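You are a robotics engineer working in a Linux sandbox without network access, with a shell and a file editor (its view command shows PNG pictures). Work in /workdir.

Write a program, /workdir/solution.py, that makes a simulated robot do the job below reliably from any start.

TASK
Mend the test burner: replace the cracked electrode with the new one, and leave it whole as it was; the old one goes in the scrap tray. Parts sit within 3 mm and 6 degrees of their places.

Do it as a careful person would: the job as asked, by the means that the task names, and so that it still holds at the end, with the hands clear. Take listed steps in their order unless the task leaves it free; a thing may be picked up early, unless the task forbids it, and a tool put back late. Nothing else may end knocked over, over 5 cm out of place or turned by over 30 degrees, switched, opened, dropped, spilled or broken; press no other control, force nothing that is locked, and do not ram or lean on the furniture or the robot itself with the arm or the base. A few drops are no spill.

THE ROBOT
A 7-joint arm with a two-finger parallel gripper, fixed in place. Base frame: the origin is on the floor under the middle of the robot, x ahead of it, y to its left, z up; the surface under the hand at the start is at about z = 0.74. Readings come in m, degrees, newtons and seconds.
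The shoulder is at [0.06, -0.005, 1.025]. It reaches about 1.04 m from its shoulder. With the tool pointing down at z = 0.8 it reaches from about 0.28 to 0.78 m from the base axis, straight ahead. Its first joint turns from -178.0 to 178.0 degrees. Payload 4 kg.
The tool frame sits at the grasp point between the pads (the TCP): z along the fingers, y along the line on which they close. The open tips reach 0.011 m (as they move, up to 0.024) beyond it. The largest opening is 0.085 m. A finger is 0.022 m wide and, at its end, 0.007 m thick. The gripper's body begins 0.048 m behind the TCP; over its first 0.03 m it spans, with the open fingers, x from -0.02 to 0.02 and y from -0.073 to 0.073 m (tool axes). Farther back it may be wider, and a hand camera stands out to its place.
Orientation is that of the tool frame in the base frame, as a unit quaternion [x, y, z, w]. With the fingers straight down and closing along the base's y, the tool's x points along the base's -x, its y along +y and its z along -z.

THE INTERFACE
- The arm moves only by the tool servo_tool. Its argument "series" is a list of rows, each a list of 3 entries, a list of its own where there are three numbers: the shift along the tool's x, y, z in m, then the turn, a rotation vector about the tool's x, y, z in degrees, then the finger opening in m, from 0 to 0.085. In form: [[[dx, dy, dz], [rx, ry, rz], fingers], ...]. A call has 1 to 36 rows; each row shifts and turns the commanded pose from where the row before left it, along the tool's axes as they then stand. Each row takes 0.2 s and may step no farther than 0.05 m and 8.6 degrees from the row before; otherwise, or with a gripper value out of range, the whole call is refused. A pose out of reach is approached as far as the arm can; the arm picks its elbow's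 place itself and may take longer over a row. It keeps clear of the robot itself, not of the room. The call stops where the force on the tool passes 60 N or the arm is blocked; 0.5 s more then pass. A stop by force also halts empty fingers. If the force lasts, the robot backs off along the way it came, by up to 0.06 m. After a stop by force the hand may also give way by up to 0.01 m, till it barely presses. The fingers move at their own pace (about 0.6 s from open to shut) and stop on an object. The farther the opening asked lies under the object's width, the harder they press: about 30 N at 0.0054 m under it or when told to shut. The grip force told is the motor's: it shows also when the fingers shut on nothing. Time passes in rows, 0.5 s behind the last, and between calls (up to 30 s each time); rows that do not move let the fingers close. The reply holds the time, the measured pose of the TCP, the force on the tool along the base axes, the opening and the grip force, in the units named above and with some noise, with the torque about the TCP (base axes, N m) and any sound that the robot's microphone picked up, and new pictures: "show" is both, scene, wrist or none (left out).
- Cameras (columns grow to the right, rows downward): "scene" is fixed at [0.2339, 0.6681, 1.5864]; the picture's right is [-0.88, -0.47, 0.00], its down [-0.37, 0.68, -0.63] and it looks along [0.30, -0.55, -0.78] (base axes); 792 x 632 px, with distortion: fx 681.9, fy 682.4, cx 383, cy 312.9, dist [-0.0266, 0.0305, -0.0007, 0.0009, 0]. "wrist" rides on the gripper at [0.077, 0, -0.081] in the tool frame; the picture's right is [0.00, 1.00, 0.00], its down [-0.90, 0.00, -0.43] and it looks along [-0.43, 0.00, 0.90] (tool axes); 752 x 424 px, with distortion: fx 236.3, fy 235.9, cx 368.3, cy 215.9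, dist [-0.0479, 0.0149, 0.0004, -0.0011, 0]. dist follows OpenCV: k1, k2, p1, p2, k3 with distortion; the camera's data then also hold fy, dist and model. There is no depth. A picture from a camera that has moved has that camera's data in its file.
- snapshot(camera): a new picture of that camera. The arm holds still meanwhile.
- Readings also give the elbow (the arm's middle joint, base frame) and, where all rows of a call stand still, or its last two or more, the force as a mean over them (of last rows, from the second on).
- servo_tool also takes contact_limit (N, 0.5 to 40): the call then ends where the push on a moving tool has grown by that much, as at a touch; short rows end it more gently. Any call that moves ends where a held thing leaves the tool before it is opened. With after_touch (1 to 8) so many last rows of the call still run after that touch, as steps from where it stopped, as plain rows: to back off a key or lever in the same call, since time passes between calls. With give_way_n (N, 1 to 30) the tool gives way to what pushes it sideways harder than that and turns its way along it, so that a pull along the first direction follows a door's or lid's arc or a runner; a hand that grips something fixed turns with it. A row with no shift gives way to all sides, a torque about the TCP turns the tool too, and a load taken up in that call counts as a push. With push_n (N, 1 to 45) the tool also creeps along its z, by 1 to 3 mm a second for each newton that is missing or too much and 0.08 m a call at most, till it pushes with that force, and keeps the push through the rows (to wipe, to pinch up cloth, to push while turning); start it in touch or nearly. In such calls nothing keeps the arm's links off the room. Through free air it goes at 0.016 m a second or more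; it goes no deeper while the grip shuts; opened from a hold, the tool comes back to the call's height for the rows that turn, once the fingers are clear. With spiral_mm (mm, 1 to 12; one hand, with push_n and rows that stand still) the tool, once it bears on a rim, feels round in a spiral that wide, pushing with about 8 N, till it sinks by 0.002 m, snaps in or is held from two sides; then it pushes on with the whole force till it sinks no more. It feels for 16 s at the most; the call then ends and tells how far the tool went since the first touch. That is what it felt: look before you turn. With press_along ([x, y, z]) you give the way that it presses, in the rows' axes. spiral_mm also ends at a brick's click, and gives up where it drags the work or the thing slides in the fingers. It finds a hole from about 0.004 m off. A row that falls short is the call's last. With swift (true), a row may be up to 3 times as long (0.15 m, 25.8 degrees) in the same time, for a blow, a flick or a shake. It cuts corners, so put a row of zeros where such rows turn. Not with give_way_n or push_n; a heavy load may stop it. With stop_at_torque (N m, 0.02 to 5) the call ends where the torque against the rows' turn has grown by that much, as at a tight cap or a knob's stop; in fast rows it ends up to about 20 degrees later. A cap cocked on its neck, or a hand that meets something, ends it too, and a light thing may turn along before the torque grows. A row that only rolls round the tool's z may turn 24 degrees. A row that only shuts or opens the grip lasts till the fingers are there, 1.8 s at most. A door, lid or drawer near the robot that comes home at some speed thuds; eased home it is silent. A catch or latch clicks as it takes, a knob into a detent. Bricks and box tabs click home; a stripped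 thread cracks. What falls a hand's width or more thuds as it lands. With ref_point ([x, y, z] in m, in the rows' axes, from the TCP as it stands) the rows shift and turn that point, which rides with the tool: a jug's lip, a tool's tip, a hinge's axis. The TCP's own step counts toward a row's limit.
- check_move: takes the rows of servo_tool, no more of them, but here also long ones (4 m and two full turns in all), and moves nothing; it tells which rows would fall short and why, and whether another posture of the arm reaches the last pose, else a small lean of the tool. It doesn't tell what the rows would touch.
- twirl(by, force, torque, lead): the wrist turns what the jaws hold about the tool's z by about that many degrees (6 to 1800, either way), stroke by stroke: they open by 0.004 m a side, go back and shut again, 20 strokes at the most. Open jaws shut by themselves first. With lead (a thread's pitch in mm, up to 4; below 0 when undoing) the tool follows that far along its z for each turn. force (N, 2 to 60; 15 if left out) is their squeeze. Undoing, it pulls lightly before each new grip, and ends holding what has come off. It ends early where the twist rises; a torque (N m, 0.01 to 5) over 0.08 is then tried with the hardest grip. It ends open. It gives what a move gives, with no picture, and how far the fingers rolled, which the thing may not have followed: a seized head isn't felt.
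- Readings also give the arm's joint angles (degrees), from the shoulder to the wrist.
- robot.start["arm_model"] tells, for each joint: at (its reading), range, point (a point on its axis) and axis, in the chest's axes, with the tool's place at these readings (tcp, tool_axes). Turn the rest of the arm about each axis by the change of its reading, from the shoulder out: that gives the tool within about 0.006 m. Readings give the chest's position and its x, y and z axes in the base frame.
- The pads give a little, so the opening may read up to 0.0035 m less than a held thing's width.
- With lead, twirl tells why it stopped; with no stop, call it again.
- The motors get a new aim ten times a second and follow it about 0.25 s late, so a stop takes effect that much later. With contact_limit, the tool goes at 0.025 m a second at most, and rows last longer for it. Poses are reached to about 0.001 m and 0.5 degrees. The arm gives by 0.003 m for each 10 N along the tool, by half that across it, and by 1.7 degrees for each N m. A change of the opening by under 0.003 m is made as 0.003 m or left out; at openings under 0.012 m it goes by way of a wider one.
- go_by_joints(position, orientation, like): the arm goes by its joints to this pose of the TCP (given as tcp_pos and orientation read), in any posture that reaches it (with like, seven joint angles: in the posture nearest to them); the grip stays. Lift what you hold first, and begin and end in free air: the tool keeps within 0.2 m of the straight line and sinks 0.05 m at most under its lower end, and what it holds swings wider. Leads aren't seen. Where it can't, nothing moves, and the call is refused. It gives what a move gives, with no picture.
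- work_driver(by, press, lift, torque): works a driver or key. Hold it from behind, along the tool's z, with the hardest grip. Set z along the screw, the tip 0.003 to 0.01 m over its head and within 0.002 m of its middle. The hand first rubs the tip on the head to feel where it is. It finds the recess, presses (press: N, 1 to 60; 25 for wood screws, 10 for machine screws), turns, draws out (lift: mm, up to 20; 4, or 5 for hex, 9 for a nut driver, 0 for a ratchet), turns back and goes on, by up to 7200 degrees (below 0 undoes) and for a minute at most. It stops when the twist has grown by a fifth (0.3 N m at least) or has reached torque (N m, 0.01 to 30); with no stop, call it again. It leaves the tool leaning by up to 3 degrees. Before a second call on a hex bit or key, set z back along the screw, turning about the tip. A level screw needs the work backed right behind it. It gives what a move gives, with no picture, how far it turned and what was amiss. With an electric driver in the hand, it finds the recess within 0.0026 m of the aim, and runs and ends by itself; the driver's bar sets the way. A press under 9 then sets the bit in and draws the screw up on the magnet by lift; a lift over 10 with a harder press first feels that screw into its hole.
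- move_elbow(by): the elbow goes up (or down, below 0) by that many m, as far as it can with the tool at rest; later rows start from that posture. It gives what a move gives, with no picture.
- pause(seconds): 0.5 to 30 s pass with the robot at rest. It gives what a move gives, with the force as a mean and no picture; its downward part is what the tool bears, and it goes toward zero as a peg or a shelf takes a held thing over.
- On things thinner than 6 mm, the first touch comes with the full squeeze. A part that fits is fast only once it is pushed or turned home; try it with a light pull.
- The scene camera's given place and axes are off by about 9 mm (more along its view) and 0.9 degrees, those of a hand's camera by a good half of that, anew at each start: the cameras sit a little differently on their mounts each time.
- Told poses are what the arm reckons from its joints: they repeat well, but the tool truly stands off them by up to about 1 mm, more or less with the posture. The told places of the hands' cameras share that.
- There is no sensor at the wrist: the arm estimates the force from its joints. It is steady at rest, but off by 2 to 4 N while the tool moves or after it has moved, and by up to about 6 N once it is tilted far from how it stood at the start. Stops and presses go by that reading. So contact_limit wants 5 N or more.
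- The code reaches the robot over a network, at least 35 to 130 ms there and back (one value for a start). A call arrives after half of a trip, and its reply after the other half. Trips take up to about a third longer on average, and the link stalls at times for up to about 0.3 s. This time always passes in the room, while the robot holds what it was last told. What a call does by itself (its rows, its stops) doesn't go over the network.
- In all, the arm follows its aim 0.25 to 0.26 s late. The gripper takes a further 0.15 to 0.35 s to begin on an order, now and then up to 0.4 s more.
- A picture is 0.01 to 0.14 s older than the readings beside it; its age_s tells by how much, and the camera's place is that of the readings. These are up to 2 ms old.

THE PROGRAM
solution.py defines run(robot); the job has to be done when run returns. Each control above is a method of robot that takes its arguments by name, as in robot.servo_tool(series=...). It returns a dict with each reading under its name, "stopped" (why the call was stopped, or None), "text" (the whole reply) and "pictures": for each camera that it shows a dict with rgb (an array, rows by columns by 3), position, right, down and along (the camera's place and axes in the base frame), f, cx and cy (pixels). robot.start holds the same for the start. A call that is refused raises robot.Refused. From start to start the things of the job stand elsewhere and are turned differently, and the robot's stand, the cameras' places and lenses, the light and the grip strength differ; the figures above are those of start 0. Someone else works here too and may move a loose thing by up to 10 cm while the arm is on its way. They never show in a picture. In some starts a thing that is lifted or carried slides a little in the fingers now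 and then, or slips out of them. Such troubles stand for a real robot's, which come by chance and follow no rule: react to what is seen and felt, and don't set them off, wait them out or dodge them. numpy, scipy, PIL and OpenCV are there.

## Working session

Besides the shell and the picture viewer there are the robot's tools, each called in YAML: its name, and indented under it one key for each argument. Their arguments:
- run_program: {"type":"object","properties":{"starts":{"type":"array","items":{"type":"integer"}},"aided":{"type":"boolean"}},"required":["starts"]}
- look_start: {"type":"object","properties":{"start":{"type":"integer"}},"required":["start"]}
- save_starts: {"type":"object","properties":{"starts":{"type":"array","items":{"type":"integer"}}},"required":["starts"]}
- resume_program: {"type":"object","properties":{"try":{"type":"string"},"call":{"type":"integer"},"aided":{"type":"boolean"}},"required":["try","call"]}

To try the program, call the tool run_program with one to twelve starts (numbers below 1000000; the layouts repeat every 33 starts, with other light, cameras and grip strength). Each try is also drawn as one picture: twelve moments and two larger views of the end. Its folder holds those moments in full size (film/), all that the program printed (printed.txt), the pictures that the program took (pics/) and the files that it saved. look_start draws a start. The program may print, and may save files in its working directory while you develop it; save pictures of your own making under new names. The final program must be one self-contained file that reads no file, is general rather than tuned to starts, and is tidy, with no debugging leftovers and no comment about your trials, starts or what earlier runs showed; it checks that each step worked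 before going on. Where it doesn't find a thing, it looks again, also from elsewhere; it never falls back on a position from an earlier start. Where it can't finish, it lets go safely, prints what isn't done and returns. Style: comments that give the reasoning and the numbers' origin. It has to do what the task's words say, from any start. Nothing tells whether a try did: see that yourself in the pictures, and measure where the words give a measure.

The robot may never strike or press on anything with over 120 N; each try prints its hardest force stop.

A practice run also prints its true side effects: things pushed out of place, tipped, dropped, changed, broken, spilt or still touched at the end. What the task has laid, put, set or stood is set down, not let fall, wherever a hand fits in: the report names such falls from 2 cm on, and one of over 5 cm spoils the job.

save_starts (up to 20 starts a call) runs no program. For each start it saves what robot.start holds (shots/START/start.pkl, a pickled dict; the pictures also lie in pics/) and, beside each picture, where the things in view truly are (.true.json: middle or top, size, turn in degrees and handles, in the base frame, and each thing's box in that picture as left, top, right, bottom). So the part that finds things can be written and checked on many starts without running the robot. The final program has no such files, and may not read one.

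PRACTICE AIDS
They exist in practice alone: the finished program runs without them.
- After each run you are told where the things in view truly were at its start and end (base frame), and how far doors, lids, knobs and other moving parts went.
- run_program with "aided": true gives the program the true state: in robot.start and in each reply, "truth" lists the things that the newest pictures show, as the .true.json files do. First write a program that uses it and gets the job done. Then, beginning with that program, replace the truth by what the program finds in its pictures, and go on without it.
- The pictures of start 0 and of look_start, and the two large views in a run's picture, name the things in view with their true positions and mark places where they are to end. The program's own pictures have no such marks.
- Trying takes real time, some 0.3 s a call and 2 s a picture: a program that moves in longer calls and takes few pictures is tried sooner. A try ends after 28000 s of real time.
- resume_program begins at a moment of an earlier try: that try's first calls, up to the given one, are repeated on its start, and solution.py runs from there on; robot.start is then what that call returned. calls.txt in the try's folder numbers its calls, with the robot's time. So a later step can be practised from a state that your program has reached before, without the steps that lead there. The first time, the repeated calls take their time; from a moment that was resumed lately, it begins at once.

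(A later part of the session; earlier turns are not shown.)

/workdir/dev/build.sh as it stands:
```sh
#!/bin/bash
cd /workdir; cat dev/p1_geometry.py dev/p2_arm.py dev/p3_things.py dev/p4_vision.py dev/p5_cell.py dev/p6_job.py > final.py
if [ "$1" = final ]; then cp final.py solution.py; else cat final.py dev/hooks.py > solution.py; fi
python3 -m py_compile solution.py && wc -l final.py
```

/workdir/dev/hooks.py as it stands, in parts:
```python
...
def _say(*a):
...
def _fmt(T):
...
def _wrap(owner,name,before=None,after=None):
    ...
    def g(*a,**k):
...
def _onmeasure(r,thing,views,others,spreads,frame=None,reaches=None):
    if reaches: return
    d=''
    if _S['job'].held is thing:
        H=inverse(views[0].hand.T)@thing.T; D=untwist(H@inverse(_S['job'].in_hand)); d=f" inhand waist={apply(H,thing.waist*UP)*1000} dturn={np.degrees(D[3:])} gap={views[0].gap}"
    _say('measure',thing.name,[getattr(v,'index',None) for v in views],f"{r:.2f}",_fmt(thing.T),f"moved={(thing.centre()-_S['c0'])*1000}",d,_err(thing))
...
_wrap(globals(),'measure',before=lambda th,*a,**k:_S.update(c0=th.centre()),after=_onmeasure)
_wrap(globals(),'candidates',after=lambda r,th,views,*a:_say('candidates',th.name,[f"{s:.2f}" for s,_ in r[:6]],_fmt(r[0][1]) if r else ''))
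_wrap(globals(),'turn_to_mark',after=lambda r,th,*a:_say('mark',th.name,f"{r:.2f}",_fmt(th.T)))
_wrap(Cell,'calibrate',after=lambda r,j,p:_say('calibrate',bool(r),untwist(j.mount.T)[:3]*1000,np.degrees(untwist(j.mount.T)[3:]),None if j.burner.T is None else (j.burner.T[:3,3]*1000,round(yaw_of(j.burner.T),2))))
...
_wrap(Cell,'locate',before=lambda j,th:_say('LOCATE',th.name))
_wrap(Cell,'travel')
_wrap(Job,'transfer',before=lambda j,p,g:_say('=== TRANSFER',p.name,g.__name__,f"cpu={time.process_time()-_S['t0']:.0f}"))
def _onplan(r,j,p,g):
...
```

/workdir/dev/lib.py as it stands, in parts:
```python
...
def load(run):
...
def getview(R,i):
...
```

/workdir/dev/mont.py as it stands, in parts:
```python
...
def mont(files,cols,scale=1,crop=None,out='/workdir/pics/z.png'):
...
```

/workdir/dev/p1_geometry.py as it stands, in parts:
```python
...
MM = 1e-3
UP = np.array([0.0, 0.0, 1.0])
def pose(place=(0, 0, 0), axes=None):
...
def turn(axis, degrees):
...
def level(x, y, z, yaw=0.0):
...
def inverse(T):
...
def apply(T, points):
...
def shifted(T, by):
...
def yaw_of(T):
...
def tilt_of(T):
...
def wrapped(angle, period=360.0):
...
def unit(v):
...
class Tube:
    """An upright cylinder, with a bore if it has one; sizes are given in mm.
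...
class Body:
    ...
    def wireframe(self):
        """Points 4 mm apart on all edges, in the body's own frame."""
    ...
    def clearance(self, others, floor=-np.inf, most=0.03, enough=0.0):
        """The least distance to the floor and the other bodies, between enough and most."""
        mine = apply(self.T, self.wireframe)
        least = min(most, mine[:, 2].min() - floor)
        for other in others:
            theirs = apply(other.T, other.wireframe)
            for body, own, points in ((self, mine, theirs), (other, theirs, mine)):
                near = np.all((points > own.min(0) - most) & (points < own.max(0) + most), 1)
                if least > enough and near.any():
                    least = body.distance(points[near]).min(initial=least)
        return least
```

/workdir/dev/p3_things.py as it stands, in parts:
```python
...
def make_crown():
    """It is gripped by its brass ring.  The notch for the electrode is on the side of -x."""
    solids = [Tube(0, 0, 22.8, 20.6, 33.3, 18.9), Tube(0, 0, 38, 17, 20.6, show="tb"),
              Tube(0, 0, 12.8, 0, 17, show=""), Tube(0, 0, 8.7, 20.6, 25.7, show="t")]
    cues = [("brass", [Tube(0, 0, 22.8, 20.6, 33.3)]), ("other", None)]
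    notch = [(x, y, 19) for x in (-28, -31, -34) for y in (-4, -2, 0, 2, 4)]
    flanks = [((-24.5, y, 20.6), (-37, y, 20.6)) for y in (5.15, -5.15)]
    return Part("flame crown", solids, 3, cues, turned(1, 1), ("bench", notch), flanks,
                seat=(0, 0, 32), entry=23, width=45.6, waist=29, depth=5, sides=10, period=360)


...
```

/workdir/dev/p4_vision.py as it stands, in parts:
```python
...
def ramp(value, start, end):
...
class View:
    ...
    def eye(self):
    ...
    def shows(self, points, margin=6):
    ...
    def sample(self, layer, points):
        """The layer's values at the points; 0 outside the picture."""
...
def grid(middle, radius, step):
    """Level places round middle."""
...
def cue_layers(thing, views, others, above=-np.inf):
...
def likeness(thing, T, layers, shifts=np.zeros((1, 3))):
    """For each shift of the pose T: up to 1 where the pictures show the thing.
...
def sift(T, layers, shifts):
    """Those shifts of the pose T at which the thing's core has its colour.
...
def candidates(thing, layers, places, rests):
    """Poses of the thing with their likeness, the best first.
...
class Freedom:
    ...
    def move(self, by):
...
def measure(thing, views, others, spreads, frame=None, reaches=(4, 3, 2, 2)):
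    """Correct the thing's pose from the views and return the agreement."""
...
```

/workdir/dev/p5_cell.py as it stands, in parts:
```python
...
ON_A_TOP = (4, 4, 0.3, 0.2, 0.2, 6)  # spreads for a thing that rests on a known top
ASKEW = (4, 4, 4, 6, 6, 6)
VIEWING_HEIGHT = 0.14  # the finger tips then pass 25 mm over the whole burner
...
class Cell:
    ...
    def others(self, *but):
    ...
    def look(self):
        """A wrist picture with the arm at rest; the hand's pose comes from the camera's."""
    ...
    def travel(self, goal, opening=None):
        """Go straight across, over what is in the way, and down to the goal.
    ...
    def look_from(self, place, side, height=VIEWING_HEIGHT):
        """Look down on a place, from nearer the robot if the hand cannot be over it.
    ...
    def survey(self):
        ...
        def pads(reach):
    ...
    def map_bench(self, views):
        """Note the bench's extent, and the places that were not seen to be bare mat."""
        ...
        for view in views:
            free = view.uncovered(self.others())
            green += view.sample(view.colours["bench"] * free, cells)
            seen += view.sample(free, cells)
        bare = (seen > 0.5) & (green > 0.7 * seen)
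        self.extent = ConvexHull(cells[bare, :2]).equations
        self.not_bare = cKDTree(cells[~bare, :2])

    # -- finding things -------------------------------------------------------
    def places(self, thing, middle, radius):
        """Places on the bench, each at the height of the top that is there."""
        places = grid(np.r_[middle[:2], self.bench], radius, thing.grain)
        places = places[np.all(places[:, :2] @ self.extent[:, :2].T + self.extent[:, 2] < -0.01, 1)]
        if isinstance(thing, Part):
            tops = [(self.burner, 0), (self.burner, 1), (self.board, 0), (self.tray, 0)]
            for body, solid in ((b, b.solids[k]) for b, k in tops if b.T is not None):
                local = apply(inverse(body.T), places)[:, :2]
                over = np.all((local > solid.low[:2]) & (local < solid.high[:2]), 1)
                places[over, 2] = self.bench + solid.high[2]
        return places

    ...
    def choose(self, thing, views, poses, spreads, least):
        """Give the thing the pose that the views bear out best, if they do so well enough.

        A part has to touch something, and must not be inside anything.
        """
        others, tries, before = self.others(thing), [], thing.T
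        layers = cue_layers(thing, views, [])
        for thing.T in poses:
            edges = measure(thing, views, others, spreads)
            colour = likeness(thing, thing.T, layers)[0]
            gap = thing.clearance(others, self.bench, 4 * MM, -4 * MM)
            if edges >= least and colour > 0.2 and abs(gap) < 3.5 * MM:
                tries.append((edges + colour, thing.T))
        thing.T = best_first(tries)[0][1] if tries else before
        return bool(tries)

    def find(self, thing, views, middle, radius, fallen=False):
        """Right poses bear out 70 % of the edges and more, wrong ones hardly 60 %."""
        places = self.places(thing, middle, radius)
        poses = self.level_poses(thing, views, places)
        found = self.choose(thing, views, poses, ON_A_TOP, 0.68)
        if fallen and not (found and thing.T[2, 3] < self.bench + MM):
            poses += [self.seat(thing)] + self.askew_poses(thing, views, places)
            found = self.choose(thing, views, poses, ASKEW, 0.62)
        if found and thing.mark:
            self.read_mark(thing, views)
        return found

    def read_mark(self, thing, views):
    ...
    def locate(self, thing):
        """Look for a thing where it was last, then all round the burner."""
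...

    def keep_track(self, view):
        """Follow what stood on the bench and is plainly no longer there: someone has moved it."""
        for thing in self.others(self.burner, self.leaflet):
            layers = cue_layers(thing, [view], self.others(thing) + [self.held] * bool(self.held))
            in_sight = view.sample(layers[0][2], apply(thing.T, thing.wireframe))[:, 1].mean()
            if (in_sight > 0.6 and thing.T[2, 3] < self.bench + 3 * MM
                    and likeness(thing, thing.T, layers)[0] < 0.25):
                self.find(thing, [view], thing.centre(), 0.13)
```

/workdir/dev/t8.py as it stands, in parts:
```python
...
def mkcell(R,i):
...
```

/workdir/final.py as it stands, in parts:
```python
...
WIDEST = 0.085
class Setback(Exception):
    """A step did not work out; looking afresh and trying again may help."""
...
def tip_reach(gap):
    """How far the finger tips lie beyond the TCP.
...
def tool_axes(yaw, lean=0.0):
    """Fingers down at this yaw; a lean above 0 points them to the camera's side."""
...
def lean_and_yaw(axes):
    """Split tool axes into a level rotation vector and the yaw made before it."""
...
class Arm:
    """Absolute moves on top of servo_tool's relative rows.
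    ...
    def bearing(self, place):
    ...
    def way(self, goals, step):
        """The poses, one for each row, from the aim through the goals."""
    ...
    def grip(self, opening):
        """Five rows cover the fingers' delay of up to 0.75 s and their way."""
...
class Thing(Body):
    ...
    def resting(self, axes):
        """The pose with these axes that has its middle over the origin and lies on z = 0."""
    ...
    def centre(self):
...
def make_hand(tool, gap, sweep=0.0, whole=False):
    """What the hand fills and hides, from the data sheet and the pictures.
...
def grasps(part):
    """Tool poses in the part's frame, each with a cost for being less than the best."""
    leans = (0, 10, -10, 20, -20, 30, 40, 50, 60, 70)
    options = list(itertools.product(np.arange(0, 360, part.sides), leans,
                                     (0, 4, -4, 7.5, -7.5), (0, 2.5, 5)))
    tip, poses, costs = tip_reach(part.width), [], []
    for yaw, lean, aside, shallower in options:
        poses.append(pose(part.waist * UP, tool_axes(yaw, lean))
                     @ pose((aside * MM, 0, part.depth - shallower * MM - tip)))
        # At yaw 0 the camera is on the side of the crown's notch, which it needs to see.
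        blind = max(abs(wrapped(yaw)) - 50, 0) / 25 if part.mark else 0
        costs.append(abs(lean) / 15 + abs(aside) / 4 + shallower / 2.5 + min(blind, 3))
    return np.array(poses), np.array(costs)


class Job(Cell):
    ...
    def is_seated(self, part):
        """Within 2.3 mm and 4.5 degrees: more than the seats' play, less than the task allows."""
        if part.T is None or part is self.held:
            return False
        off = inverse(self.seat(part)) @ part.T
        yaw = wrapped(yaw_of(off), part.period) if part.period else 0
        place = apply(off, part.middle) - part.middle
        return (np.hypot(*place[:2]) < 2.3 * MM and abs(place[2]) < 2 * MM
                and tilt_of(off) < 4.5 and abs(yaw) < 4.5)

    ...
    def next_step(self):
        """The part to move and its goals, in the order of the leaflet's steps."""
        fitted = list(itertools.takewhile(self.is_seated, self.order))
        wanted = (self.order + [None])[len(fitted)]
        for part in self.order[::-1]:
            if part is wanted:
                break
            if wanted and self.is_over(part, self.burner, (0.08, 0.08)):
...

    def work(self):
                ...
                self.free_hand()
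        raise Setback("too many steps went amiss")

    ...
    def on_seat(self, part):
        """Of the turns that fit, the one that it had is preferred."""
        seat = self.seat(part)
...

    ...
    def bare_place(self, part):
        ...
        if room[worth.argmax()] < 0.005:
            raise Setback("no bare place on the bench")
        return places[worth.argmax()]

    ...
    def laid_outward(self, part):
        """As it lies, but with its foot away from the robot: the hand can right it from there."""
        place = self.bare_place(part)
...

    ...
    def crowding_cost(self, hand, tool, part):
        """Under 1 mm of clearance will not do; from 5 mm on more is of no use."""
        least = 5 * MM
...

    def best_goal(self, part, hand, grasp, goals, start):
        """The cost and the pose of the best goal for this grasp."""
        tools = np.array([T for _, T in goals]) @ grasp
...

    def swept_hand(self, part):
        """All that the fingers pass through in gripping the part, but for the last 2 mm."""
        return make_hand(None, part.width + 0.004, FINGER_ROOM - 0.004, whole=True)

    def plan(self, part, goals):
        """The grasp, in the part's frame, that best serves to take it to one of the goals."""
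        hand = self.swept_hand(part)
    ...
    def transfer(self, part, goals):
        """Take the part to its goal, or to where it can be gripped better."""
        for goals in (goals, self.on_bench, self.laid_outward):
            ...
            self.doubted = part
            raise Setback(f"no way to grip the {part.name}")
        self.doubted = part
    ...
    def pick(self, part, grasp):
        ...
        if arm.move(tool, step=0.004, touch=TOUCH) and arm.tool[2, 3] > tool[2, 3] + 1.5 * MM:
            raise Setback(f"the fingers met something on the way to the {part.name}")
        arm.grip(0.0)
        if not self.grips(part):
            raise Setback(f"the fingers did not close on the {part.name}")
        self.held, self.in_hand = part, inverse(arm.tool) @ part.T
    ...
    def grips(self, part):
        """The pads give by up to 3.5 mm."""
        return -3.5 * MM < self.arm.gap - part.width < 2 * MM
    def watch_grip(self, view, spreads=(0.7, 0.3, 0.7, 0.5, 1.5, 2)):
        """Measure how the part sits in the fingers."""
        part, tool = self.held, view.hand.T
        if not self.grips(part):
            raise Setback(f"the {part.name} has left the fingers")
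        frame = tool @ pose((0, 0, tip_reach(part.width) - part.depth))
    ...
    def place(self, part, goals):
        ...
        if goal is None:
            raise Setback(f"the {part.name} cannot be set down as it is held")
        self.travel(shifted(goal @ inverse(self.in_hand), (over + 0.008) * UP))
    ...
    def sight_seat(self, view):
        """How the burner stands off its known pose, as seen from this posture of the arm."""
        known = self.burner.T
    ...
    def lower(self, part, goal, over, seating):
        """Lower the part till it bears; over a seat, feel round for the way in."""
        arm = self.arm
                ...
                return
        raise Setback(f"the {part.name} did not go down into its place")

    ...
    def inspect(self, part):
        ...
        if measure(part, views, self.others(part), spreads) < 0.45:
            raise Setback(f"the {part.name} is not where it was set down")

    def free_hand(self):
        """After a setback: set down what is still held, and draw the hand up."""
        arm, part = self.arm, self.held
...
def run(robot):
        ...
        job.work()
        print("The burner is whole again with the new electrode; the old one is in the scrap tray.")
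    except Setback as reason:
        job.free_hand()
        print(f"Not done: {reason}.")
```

View /workdir/pics/z.png

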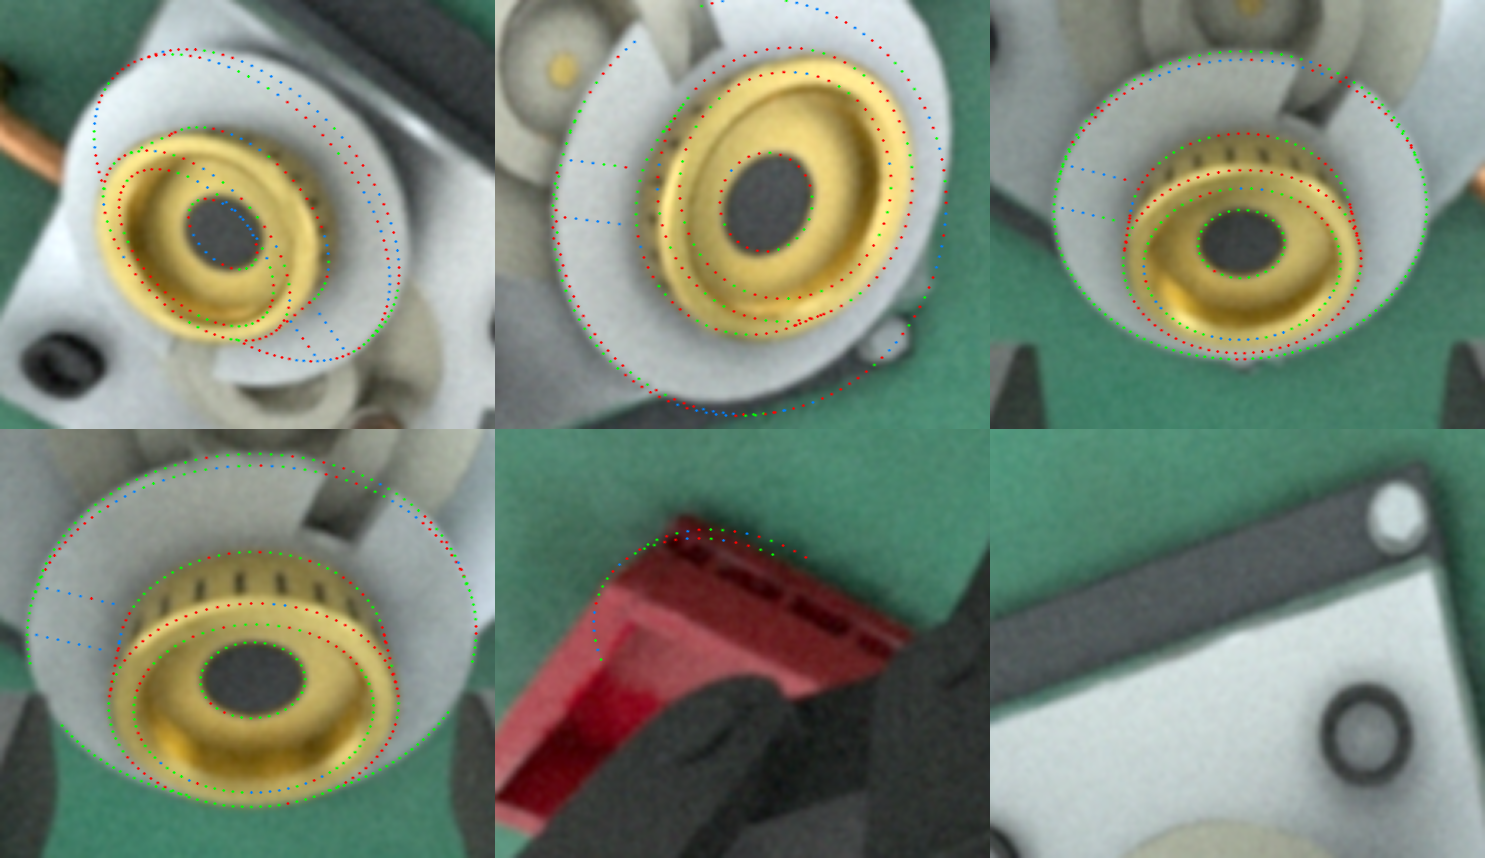

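```bash
cd /workdir/dev; cat > p6_job.py <<'E'


# ----------------------------------------------------------------------------
# The job
# ----------------------------------------------------------------------------
FINGER_ROOM = 0.014  # how much wider than a part the fingers open
TOUCH = 10  # N; the force reading is off by up to 4 N in motion and 6 N when tilted


def grasps(part):
    """Tool poses in the part's frame, each with a cost for being less than the best."""
    yaws, leans = np.arange(0, 360, part.sides), np.arange(-180, 180, 10)
    turns = np.array([pose(part.waist * UP, tool_axes(yaw, lean)) for yaw in yaws for lean in leans])
    # At yaw 0 the camera is on the side of the crown's notch, which it needs to see.
    blind = 3 * ramp(np.abs(wrapped(np.repeat(yaws, len(leans)))), 50, 125) * bool(part.mark)
    poses, costs = [], []
    for aside, share in itertools.product((0, 4, -4, 7.5, -7.5), (1, 0.7, 0.45, 0.25)):
        poses.append(turns @ pose((aside * MM, 0, share * part.depth - tip_reach(part.width))))
        costs.append(blind + abs(aside) / 4 + 3 * (1 - share))
    return np.concatenate(poses), np.concatenate(costs)


def way_up(tool):
    """The steepest way up that runs along the pads."""
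    return unit(UP - tool[2, 1] * tool[:3, 1])


class Job(Cell):
    def __init__(self, robot):
        super().__init__(robot)
        self.order = [self.new, self.crown, self.cap, self.support]
        self.doubted = None  # a thing that may not be where it is believed to be
        self.scrapped = False

    # -- what is to be done ---------------------------------------------------
    def is_seated(self, part):
        """Within 2.3 mm and 4.5 degrees: more than the seats' play, less than the task allows."""
        if part.T is None or part is self.held:
            return False
        off = inverse(self.seat(part)) @ part.T
        yaw = wrapped(yaw_of(off), part.period) if part.period else 0
        place = apply(off, part.middle) - part.middle
        return (np.hypot(*place[:2]) < 2.3 * MM and -4 * MM < place[2] < 2 * MM
                and tilt_of(off) < 4.5 and abs(yaw) < 4.5)

    def is_parked(self, part):
        return (tilt_of(part.T) < 8 and part.T[2, 3] < self.bench + 4 * MM
                and part.clearance(self.others(part)) > 8 * MM)

    def is_in_tray(self, part):
        return np.all(np.abs(apply(inverse(self.tray.T), part.centre())) < (0.046, 0.066, 0.035))

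    def next_step(self):
        """The part to move and its goals, in the order of the leaflet's steps.

        A crown that has fallen goes by way of the bench, where its notch shows.
        """
        self.scrapped = self.scrapped or self.is_in_tray(self.old)
        missing = list(itertools.dropwhile(self.is_seated, self.order))
        for part in missing[::-1]:
            if (part is not missing[0] or part.mark) and not self.is_parked(part):
                return part, self.on_bench
        if not self.scrapped:
            return self.old, self.in_tray
        return (missing[0], self.on_seat) if missing else (None, None)

    def work(self):
        self.survey()
        for _ in range(30):  # the job takes 8 steps if nothing goes amiss
            try:
                if self.doubted:
                    self.locate(self.doubted)
                    self.doubted = None
                part, goals = self.next_step()
                if part is None:
                    return
                self.transfer(part, goals)
            except Lost:
                raise
            except Setback:
                self.free_hand()
        raise Setback("too many steps went amiss")

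    # -- goals: lists of a cost and a pose of the part --------------------------
    def on_seat(self, part):
        """Of the turns that fit, the one that it had is preferred."""
        seat = self.seat(part)
        if part is self.crown:
            # The notch goes to where the electrode stands within its play.
            x, y, _ = apply(inverse(seat), self.new.centre())
            seat = seat @ level(0, 0, 0, np.degrees(np.arctan2(-y, -x)))
        return [(0.0 if yaw == 0 or part is self.new else 1.0, seat @ level(0, 0, 0, yaw))
                for yaw in range(0, 360, part.period or 15)]

    def in_tray(self, part):
        """Standing or lying, as it is."""
        floor = self.tray.solids[0].high[2]
        rests = [part.resting(turn("z", yaw) @ part.T[:3, :3]) for yaw in range(0, 360, 20)]
        return [(np.hypot(x, y) / 0.04, shifted(rest, apply(self.tray.T, (x, y, floor))))
                for x, y in itertools.product((0, -0.022, 0.022), (0, -0.04, 0.04))
                for rest in rests]

    def bare_place(self, part):
        """Bare mat near by, with room for the open hand, well within reach.

        What can roll is not carried toward the bench's edge.
        """
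        places = grid(self.burner.T[:3, 3], 0.35, 0.01)
        room = self.not_bare.query(places[:, :2])[0]
        for other in self.others(part):
            room = np.minimum(room, cKDTree(apply(other.T, other.wireframe)[:, :2])
                              .query(places[:, :2])[0] - 0.02 * (other is self.new))
        room -= max(np.hypot(*part.wireframe[:, :2].T).max(), 0.035)
        far = np.hypot(*(places - self.arm.shoulder)[:, :2].T)
        worth = (np.minimum(room, 0.03) - 0.1 * np.hypot(*(places - part.centre())[:, :2].T)
                 - np.maximum(np.abs(far - 0.5) - 0.15, 0)
                 + np.minimum(self.from_edge(places), 0.2) * (-0.05 if part is self.support else 0.2))
        worth[(room < 0.012) | (self.from_edge(places) < 0.07)] = -np.inf
        if worth.max() == -np.inf:
            raise Setback("no bare place on the bench")
        return places[worth.argmax()]

    def on_bench(self, part):
        place = self.bare_place(part)
        return [(0.0, level(*place, yaw_of(part.T) + yaw)) for yaw in range(0, 360, 15)]

    def laid_outward(self, part):
        """As it lies, but with its foot away from the robot: the hand can right it from there."""
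        place = self.bare_place(part)
        axis = part.T[:3, 2]
        by = self.arm.bearing(place) + 180 - np.degrees(np.arctan2(axis[1], axis[0]))
        return [(abs(yaw) / 30, shifted(part.resting(turn("z", by + yaw) @ part.T[:3, :3]), place))
                for yaw in range(-45, 46, 15)]

    # -- planning -------------------------------------------------------------
    def posture_cost(self, tools):
        """Best are fingers that point down, close on the level and are well within reach.

        The pose 40 mm higher has to be within reach too.
        """
        raised = tools.copy()
        raised[..., 2, 3] += 0.04
        strain = np.maximum(self.arm.strain(tools), self.arm.strain(raised))
        lean = np.degrees(np.arccos(np.clip(-tools[..., 2, 2], -1, 1)))
        roll = np.degrees(np.arcsin(np.clip(np.abs(tools[..., 2, 1]), 0, 1)))
        cost = 2 * ramp(strain, 0.6, 1) ** 2 + lean / 30 + roll / 5
        return np.where((strain < 1) & (lean < 75) & (roll < 25), cost, np.inf)

    def crowding_cost(self, hand, tool, part):
        """Under 1 mm of clearance will not do; from 5 mm on more is of no use."""
        least = 5 * MM
        for rise in (0, 0.03):
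            hand.T = shifted(tool, rise * way_up(tool))
            least = hand.clearance(self.others(part), self.bench, least, MM)
            if least <= MM:
                return np.inf
        return (5 - least / MM) * 0.8

    def best_goal(self, part, hand, grasp, goals, start):
        """The cost and the pose of the best goal for this grasp."""
        tools = np.array([T for _, T in goals]) @ grasp
        turning = 1 - tools[:, :3, 1] @ start[:3, 1]
        costs = np.array([cost for cost, _ in goals]) + self.posture_cost(tools) + 0.3 * turning
        best = (np.inf, None)
        for k in np.argsort(costs):
            if costs[k] >= best[0]:
                break
            total = costs[k] + self.crowding_cost(hand, tools[k], part)
            if total < best[0]:
                best = (total, goals[k][1])
        return best

    def swept_hand(self, part):
        """All that the fingers pass through in gripping the part, but for the last 2 mm."""
        return make_hand(None, part.width + 0.004, FINGER_ROOM - 0.004, whole=True)

    def plan(self, part, goals):
        """The grasp, in the part's frame, that best serves to take it to one of the goals."""
        hand = self.swept_hand(part)
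        poses, costs = grasps(part)
        costs = costs + self.posture_cost(part.T @ poses)
        poses, costs = poses[costs < np.inf], costs[costs < np.inf]
        bounds = costs + np.min([cost + self.posture_cost(T @ poses) for cost, T in goals], axis=0)
        best = (np.inf, None)
        for k in np.argsort(bounds):
            if bounds[k] >= best[0] - 0.3:
                break
            tool = part.T @ poses[k]
            total = costs[k] + self.crowding_cost(hand, tool, part)
            hand.T = tool
            if total + bounds[k] - costs[k] < best[0] and hand.clearance([part], most=MM) >= MM:
                total += self.best_goal(part, hand, poses[k], goals, tool)[0]
                if total < best[0]:
                    best = (total, poses[k])
        return best[1]

    # -- picking and placing --------------------------------------------------
    def transfer(self, part, goals):
        """Take the part to its goal, or to where it can be gripped better."""
        self.doubted = part
        for goals in (goals, self.on_bench, self.laid_outward):
            grasp = self.plan(part, goals(part))
            if grasp is not None:
                break
        else:
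            raise Setback(f"no way to grip the {part.name}")
        self.pick(part, grasp)
        self.place(part, goals)
        self.inspect(part)
        self.doubted = None

    def confirm(self, part, within):
        """Measure a resting part afresh; it may have been moved meanwhile."""
        before, view = part.T, self.look()
        self.keep_track(view)
        spin = 6 if part.period or tilt_of(before) > 5 else 0
        score = measure(part, [view], self.others(part), ON_A_TOP[:5] + (spin,))
        if score < 0.4 or np.linalg.norm(part.centre() - apply(before, part.middle)) > within:
            raise Setback(f"the {part.name} is not where it was")

    def pick(self, part, grasp):
        arm = self.arm
        opening = part.width + FINGER_ROOM
        tool = part.T @ grasp
        top = apply(part.T, part.wireframe)[:, 2].max()
        tips = apply(tool, [(x, 0, tip_reach(opening)) for x in (-0.011, 0.011)])[:, 2].min()
        up = way_up(tool)
        over = (top - tips + 0.008) * up
        self.travel(shifted(tool, over + 0.03 * up), opening)
        self.confirm(part, 4 * MM)
        arm.move(shifted(part.T @ grasp, over), step=0.015)
        self.confirm(part, 2.5 * MM)
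        tool = part.T @ grasp
        arm.move(shifted(tool, over), step=0.005)
        if arm.move(tool, step=0.004, touch=TOUCH) and arm.tool[2, 3] > tool[2, 3] + 1.5 * MM:
            raise Setback(f"the fingers met something on the way to the {part.name}")
        arm.grip(0.0)
        if not self.grips(part):
            raise Setback(f"the fingers did not close on the {part.name}")
        self.held, self.in_hand = part, inverse(arm.tool) @ part.T
        # The pads have centred it between them.
        self.in_hand[1, 3] -= apply(self.in_hand, part.waist * UP)[1]
        self.watch_grip(self.look(), (1.5, 0.3, 0.3, 0.3, 0.7, 3))
        rise = 0.008 if part.T[2, 3] < self.bench + 4 * MM else part.entry + 0.005
        arm.move(shifted(arm.aim, rise * UP), step=0.004)

    def grips(self, part):
        """The pads give by up to 3.5 mm."""
        return -3.5 * MM < self.arm.gap - part.width < 2 * MM

    def watch_grip(self, view, spreads=(0.7, 0.3, 0.7, 0.5, 1.5, 2)):
        """Measure how the part sits in the fingers."""
        part, tool = self.held, view.hand.T
        if not self.grips(part):
            raise Setback(f"the {part.name} has left the fingers")
        frame = tool @ pose((0, 0, tip_reach(part.width) - part.depth))
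        score = measure(part, [view], [], spreads, frame)
        self.in_hand = inverse(tool) @ part.T
        return score

    def place(self, part, goals):
        """Look from over the goal before going down: the tray or a neighbour may have moved."""
        arm, hand = self.arm, self.swept_hand(part)
        seating = goals == self.on_seat
        over = (part.entry if seating else 0.0) + 0.005
        hover = 0.04 if goals == self.in_tray else over + 0.005
        self.watch_grip(self.look())
        for _ in range(3):
            _, goal = self.best_goal(part, hand, inverse(self.in_hand), goals(part), arm.aim)
            if goal is None:
                raise Setback(f"the {part.name} cannot be set down as it is held")
            self.travel(shifted(goal @ inverse(self.in_hand), hover * UP))
            view = self.look()
            self.watch_grip(view)
            if not self.keep_track(view):
                break
        else:
            raise Setback(f"the place for the {part.name} is not to be trusted")
        if seating:
            goal = self.sight_seat(view) @ goal
        self.lower(part, goal, over, seating)
        self.release(part)

    def sight_seat(self, view):
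        """How the burner stands off its known pose, as seen from this posture of the arm."""
        known = self.burner.T
        score = measure(self.burner, [view], self.others(self.burner) + [self.held],
                        (1.5, 1.5, 0.5, 0.1, 0.1, 0.4))
        seen, self.burner.T = self.burner.T, known
        return seen @ inverse(known) if score > 0.5 else np.eye(4)

    def lower(self, part, goal, over, seating):
        """Lower the part till it bears; over a seat, feel round for the way in."""
        arm = self.arm
        tool = goal @ inverse(self.in_hand)
        # The wrist camera tells least along its own view, which slants along the tool's x.
        ahead = unit(np.cross(tool[:3, 1], UP))
        for x, y in [(0, 0), (1, 0), (-1, 0), (0, 1), (0, -1), (2, 0), (-2, 0),
                     (1, 1), (-1, -1), (1, -1), (-1, 1), (3, 0), (-3, 0)]:
            aimed = shifted(tool, 1.1 * MM * (x * ahead + y * tool[:3, 1]))
            arm.move(shifted(arm.aim, max(aimed[2, 3] + over - arm.aim[2, 3], 0) * UP),
                     shifted(aimed, over * UP), step=0.004)
            arm.move(shifted(aimed, -3 * MM * UP), step=0.0015, touch=TOUCH)
            if not self.grips(part):
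                raise Setback(f"the {part.name} has left the fingers")
            if not seating or arm.tool[2, 3] - tool[2, 3] < min(part.entry / 2, 0.005):
                return
        raise Setback(f"the {part.name} did not go down into its place")

    def release(self, part):
        arm = self.arm
        part.T = arm.tool @ self.in_hand
        arm.grip(part.width + FINGER_ROOM)
        self.held = None
        top = apply(part.T, part.wireframe)[:, 2].max()
        arm.move(shifted(arm.aim, (max(top - arm.aim[2, 3], 0) + 0.045) * way_up(arm.aim)),
                 step=0.008)

    def inspect(self, part):
        """See from two sides where the part has come to rest, and that nothing under it moved."""
        views = [self.look()]
        side = wrapped(lean_and_yaw(self.arm.aim[:3, :3])[1] - self.arm.bearing(part.centre()) - 180)
        height = self.arm.aim[2, 3] - self.bench
        views.append(self.look_from(part.centre(), 180 + side - 90 * np.sign(side + 1e-6), height))
        # Height shows mostly in apparent size, which tells little of a thin part.
        spreads = (3, 3, min(2, part.width / MM / 20), 2, 2, 4 if part.period else 0)
        if measure(part, views, self.others(part), spreads) < 0.45:
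            raise Setback(f"the {part.name} is not where it was set down")
        if part.mark and self.is_parked(part):
            self.read_mark(part, views)
        if self.is_seated(part):
            for under in self.order[1:self.order.index(part)]:
                if measure(under, views, self.others(under), (1, 1, 0.5, 1, 1, 0)) < 0.45:
                    self.doubted = under
                    raise Setback(f"the {under.name} has left its place")
        self.keep_track(views[-1])

    def free_hand(self):
        """After a setback: set down what is still held, and draw the hand up."""
        arm, part = self.arm, self.held
        if part and self.grips(part):
            try:
                self.place(part, self.on_bench)
                return
            except Setback:
                if self.grips(part):
                    arm.move(shifted(arm.aim, -0.2 * UP), step=0.003, touch=TOUCH)
        if part:
            part.T, self.doubted = arm.tool @ self.in_hand, part
        self.held = None
        if arm.opening == 0:
            arm.grip(min(arm.gap + FINGER_ROOM, WIDEST))
        arm.move(shifted(arm.aim, max(self.bench + VIEWING_HEIGHT - arm.aim[2, 3], 0) * UP),
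                 step=0.01)


def run(robot):
    job = Job(robot)
    try:
        job.work()
        print("The burner is whole again with the new electrode; the old one is in the scrap tray.")
    except Setback as reason:
        job.free_hand()
        print(f"Not done: {reason}.")
E
python3 - <<'E'
def sub(f,a,b):
    s=open(f).read(); assert s.count(a)==1,(f,a,s.count(a)); open(f,'w').write(s.replace(a,b))
def between(f,a,b,new):
    s=open(f).read(); i=s.index(a); j=s.index(b,i) if b else len(s); open(f,'w').write(s[:i]+new+s[j:])
sub('p1_geometry.py','''        for other in others:
            theirs = apply(other.T, other.wireframe)
            for body, own, points in ((self, mine, theirs), (other, theirs, mine)):
                near = np.all((points > own.min(0) - most) & (points < own.max(0) + most), 1)
                if least > enough and near.any():
''','''        for other in others:
            if least <= enough:
                break
            theirs = apply(other.T, other.wireframe)
            for body, own, points in ((self, mine, theirs), (other, theirs, mine)):
                near = np.all((points > own.min(0) - most) & (points < own.max(0) + most), 1)
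                if near.any():
''')
sub('p5_cell.py','''        places = places[np.all(places[:, :2] @ self.extent[:, :2].T + self.extent[:, 2] < -0.01, 1)]
''','''        places = places[self.from_edge(places) > 0.01]
''')
sub('p5_cell.py','''    # -- finding things ---''','''    def from_edge(self, places):
        return -(places[:, :2] @ self.extent[:, :2].T + self.extent[:, 2]).max(1)

    # -- finding things ---''')
sub('p5_cell.py','''            edges = measure(thing, views, others, spreads)
''','''            edges = max(measure(thing, views, others, spreads, reaches=reaches) for reaches in passes)
'''.replace("max(measure(thing, views, others, spreads, reaches=reaches) for reaches in passes)","measure(thing, views, others, spreads, reaches=(9, 6, 4, 3, 2, 2))"))
between('p5_cell.py','    def keep_track(',None,'''    def keep_track(self, view):
        """Follow what stood on the bench and is no longer there; True if someone moved it."""
        moved = False
        for thing in self.others(self.burner, self.leaflet):
            layers = cue_layers(thing, [view], self.others(thing) + [self.held] * bool(self.held))
            in_sight = view.sample(layers[0][2], apply(thing.T, thing.wireframe))[:, 1].mean()
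            before = thing.centre()
            if (in_sight > 0.4 and thing.T[2, 3] < self.bench + 3 * MM
                    and likeness(thing, thing.T, layers)[0] < (0.8 if thing is self.tray else 0.35)):
                self.find(thing, [view], before, 0.13)
                moved |= np.linalg.norm(thing.centre() - before) > 5 * MM
        return moved
''')
sub('p5_cell.py','poses, ASKEW, 0.62)','poses, ASKEW, 0.58)')
sub('hooks.py',"    if reaches: return\n","    if reaches and reaches[0]==7: return\n    if reaches and r<0.5: return\n")
sub('hooks.py',"_wrap(globals(),'candidates',after=lambda r,th,views,*a:_say('candidates',th.name,[f\"{s:.2f}\" for s,_ in r[:6]],_fmt(r[0][1]) if r else ''))\n","")
sub('hooks.py',"_wrap(Cell,'travel')\n","""_wrap(Cell,'keep_track',after=lambda r,j,v:r and (_say('MOVED seen'),print('moved seen',len(_REC)-1)))
_wrap(Cell,'travel')
import os
_CH=dict(p=CHAOS,rng=None,armed=False)
_travel=Cell.travel; _move=Arm.move
def _ctravel(self,goal,opening=None):
    if _CH['rng'] is None: _CH['rng']=np.random.default_rng(int(abs(self.robot.start['joint angles'][0]*1e3+self.robot.start['pictures']['wrist']['f']*1e3))+SEED)
    _CH['armed']=bool(self.held) and _CH['rng'].random()<_CH['p'].get(self.held.name,_CH['p'].get('*',0)) and _CH.get('n',0)<_CH['p'].get('max',99)
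    return _travel(self,goal,opening)
def _cmove(self,*goals,**k):
    if _CH['armed']:
        _CH['armed']=False; _CH['n']=_CH.get('n',0)+1
        w=self.way(goals,k['step']); xy=np.array([T[:2,3] for T in w]); d=np.linalg.norm(xy-xy[0],axis=1)
        want=_CH['rng'].uniform(0.05,0.95)*d.max(); n=int(np.argmax(d>=want))
        _move(self,*w[1:n+1],step=1.0); j=_S['job']; _say('CHAOS drop',j.held.name,_fmt(self.tool@j.in_hand)); print('chaos',j.held.name)
        _move(self,opening=min(j.held.width+0.02,0.085),rest=5); _move(self,opening=0.0,rest=1) if False else None
        self.gap=j.held.width+0.02
        raise Setback('chaos drop')
    return _move(self,*goals,**k)
Cell.travel=_ctravel; Arm.move=_cmove
""")
open('build.sh','w').write('''#!/bin/bash
# build.sh [final | chaos-dict [seed]]
cd /workdir; cat dev/p1_geometry.py dev/p2_arm.py dev/p3_things.py dev/p4_vision.py dev/p5_cell.py dev/p6_job.py > final.py
if [ "$1" = final ]; then cp final.py solution.py; else (cat final.py; echo "CHAOS=${1:-dict()}; SEED=${2:-0}"; cat dev/hooks.py) > solution.py; fi
python3 -m py_compile solution.py && wc -l final.py
''')
E
python3 t8.py; ./build.sh; cat > t10.py <<'E'
from t8 import *
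import model0
R=load('013_start12'); c=mkcell(R,7); V=[getview(R,i) for i in range(7)]; c.map_bench(V)
class Rb: pass
rb=Rb(); rb.start=dict(R[6],arm_model=model0.MODEL); c.arm=Arm(rb); c.order=[c.new,c.crown,c.cap,c.support]
B=inverse(c.burner.T)
for p in (c.support,c.cap,c.crown):
    t0=time.time(); g=c.plan(p,c.on_bench(p)); pl=c.bare_place(p); print(p.name,apply(B,pl)*1000,time.time()-t0); p.T=level(*pl)
t0=time.time(); g=c.plan(c.old,c.in_tray(c.old)); print(time.time()-t0); c.old.T=None
for yaw in range(0,360,45):
    c.new.T=shifted(c.new.resting(turn('z',yaw)@turn('y',101)),apply(c.burner.T,(-0.05,-0.28,0)))
    for goals in (c.on_seat,c.on_bench,c.laid_outward):
        t0=time.time(); g=c.plan(c.new,goals(c.new))
        if g is not None:
            T=c.new.T@g; w=apply(inverse(g),c.new.waist*UP)*1000
            print(yaw,goals.__name__,f'{time.time()-t0:.1f}s lean at pick',np.degrees(np.arccos(-T[2,2])).round(),'cam up' if T[2,0]>0 else 'cam down','part lean',np.degrees(np.arccos(-g[2,2])).round(),'aside',w[0].round(1),'depth',(tip_reach(c.new.width)*1000-w[2]).round(1)); break
        print('   fail',goals.__name__,time.time()-t0)
E
python3 t10.py
```

```text
False 6.543574094772339
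True 7.2630181312561035
[544.08 116.47 788.2 ] 8.23246568256035 0.7558962264150944 -0.00010786708956386781
True 5.47049880027771
[544.17 116.04 787.8 ] 8.424445997618895 0.7747875354107648 -0.00060798331104292
1590 final.py
pan support [-139.81  160.17    0.  ] 0.13249802589416504
cap [-39.81 160.05   0.  ] 1.2947723865509033
flame crown [ -50.19 -159.94    0.  ] 0.30787205696105957
0.7824857234954834
   fail on_seat 0.1515507698059082
0 on_bench 0.1s lean at pick 41.0 cam down part lean 60.0 aside 7.5 depth 2.0
45 on_seat 0.2s lean at pick 51.0 cam up part lean 50.0 aside -7.5 depth 2.0
   fail on_seat 0.17596960067749023
   fail on_bench 0.16368675231933594
90 laid_outward 0.3s lean at pick 1.0 cam up part lean 100.0 aside 0.0 depth 2.0
   fail on_seat 0.12244439125061035
   fail on_bench 0.12441015243530273
135 laid_outward 0.3s lean at pick 1.0 cam up part lean 100.0 aside 0.0 depth 2.0
180 on_seat 0.2s lean at pick 51.0 cam up part lean 50.0 aside -7.5 depth 2.0
225 on_seat 0.2s lean at pick 51.0 cam up part lean 50.0 aside -7.5 depth 2.0
270 on_seat 0.2s lean at pick 51.0 cam up part lean 50.0 aside -7.5 depth 2.0
   fail on_seat 0.08411049842834473
   fail on_bench 0.11854934692382812
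315 laid_outward 0.3s lean at pick 1.0 cam down part lean 100.0 aside 0.0 depth 2.0
```

```bash
cd /workdir/dev; cat > t9.py <<'E'
from t8 import *
R=load('011'); ims=[]
c=mkcell(R,27); V=[getview(R,i) for i in (27,28)]; t=c.crown; t.T=None; c.find(t,V,np.array([.5,.15,.74]),0.2,True); TT=t.T
for ii in ([25,26],):
    c=mkcell(R,ii[0]); V=[getview(R,i) for i in ii]; t=c.crown; t.T=None
    places=c.places(t,np.array([.5,.15,.74]),0.2); o=c.others(t); L=cue_layers(t,V,[])
    print('true',likeness(t,TT,L),[likeness(t,TT,[l]) for l in L])
    pl=np.vstack([places + rise * UP for rise in np.arange(0, 0.045, 2 * t.grain)])
    for s,T in candidates(t,L,pl,t.rests)[:6]: print(round(s,2),apply(T,t.middle)*1000)
    print(len(sift(t.rests[0],L,pl)),len(pl), sift(TT,L,np.zeros((1,3))))
    for view,solids,layer in L:
        core = apply(TT, [point for solid in solids for point in solid.core()]); print(view.sample(layer,core).T)
    ims=[np.uint8(255*np.dstack([l[2][...,0]]*3)*(0.5+0.5*l[2][...,1:])) for l in L]
mont(ims,2)
E
python3 t9.py
```

```text
true [0.39] [array([0.84]), array([0.1]), array([0.87]), array([0.18])]
0.26 [680.   150.   792.68]
0.24 [686.   162.   786.68]
0.23 [542.   117.   798.68]
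0.17 [674.   120.   798.68]
0.13 [692.   111.   792.68]
0.11 [500.   180.   810.68]
2628 111720 []
[[0.]
 [1.]]
[[1. 1. 1. 1. 1. 1. 1.]
 [1. 1. 1. 1. 1. 1. 1.]]
[[0.]
 [1.]]
[[1. 1. 1. 1. 1. 1. 1.]
 [1. 1. 1. 1. 1. 1. 1.]]
```

View /workdir/pics/z.png

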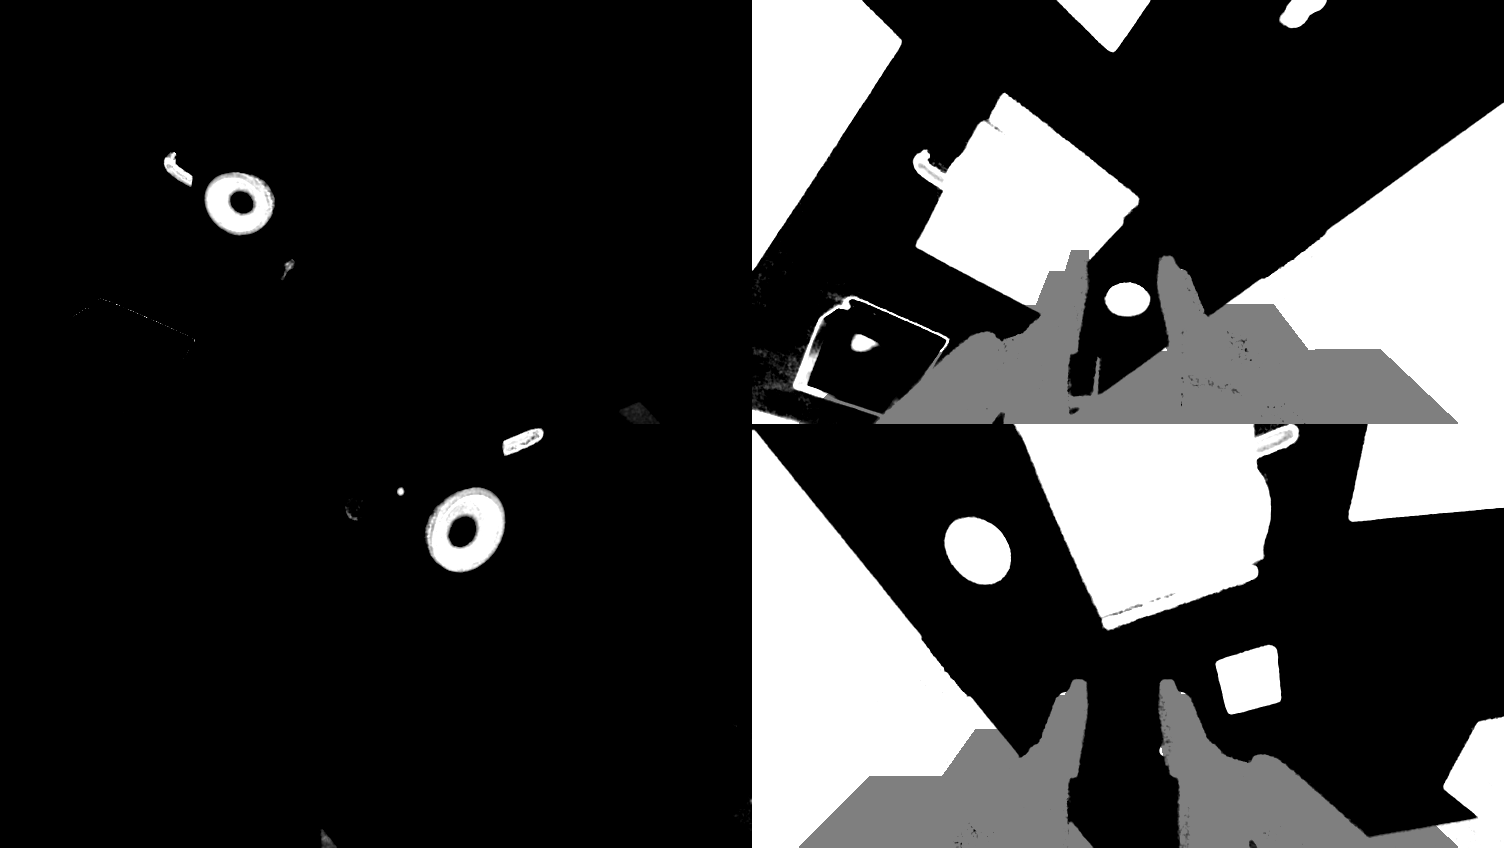

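```bash
cd /workdir/dev; python3 - <<'E'
def sub(f,a,b):
    s=open(f).read(); assert s.count(a)==1,(f,a,s.count(a)); open(f,'w').write(s.replace(a,b))
sub('p3_things.py','''[("brass", [Tube(0, 0, 22.8, 20.6, 33.3)]), ("other", None)]''','''[("brass", [solids[0], Tube(0, 0, 19, 24.7, 25.7, 8.7)])]''')
E
python3 t8.py; ./build.sh
```

```text
True 1.4746277332305908
[544.27 116.2  787.57] 7.942940558135088 0.7838983050847458 -0.0007462464687582882
True 1.4888672828674316
[544.1  116.44 788.13] 8.173105310399345 0.7511737089201878 -0.00014995645975998673
True 1.2070057392120361
[544.17 116.04 787.79] 8.40194741135864 0.7719546742209632 -0.0005989948807863799
1590 final.py
```

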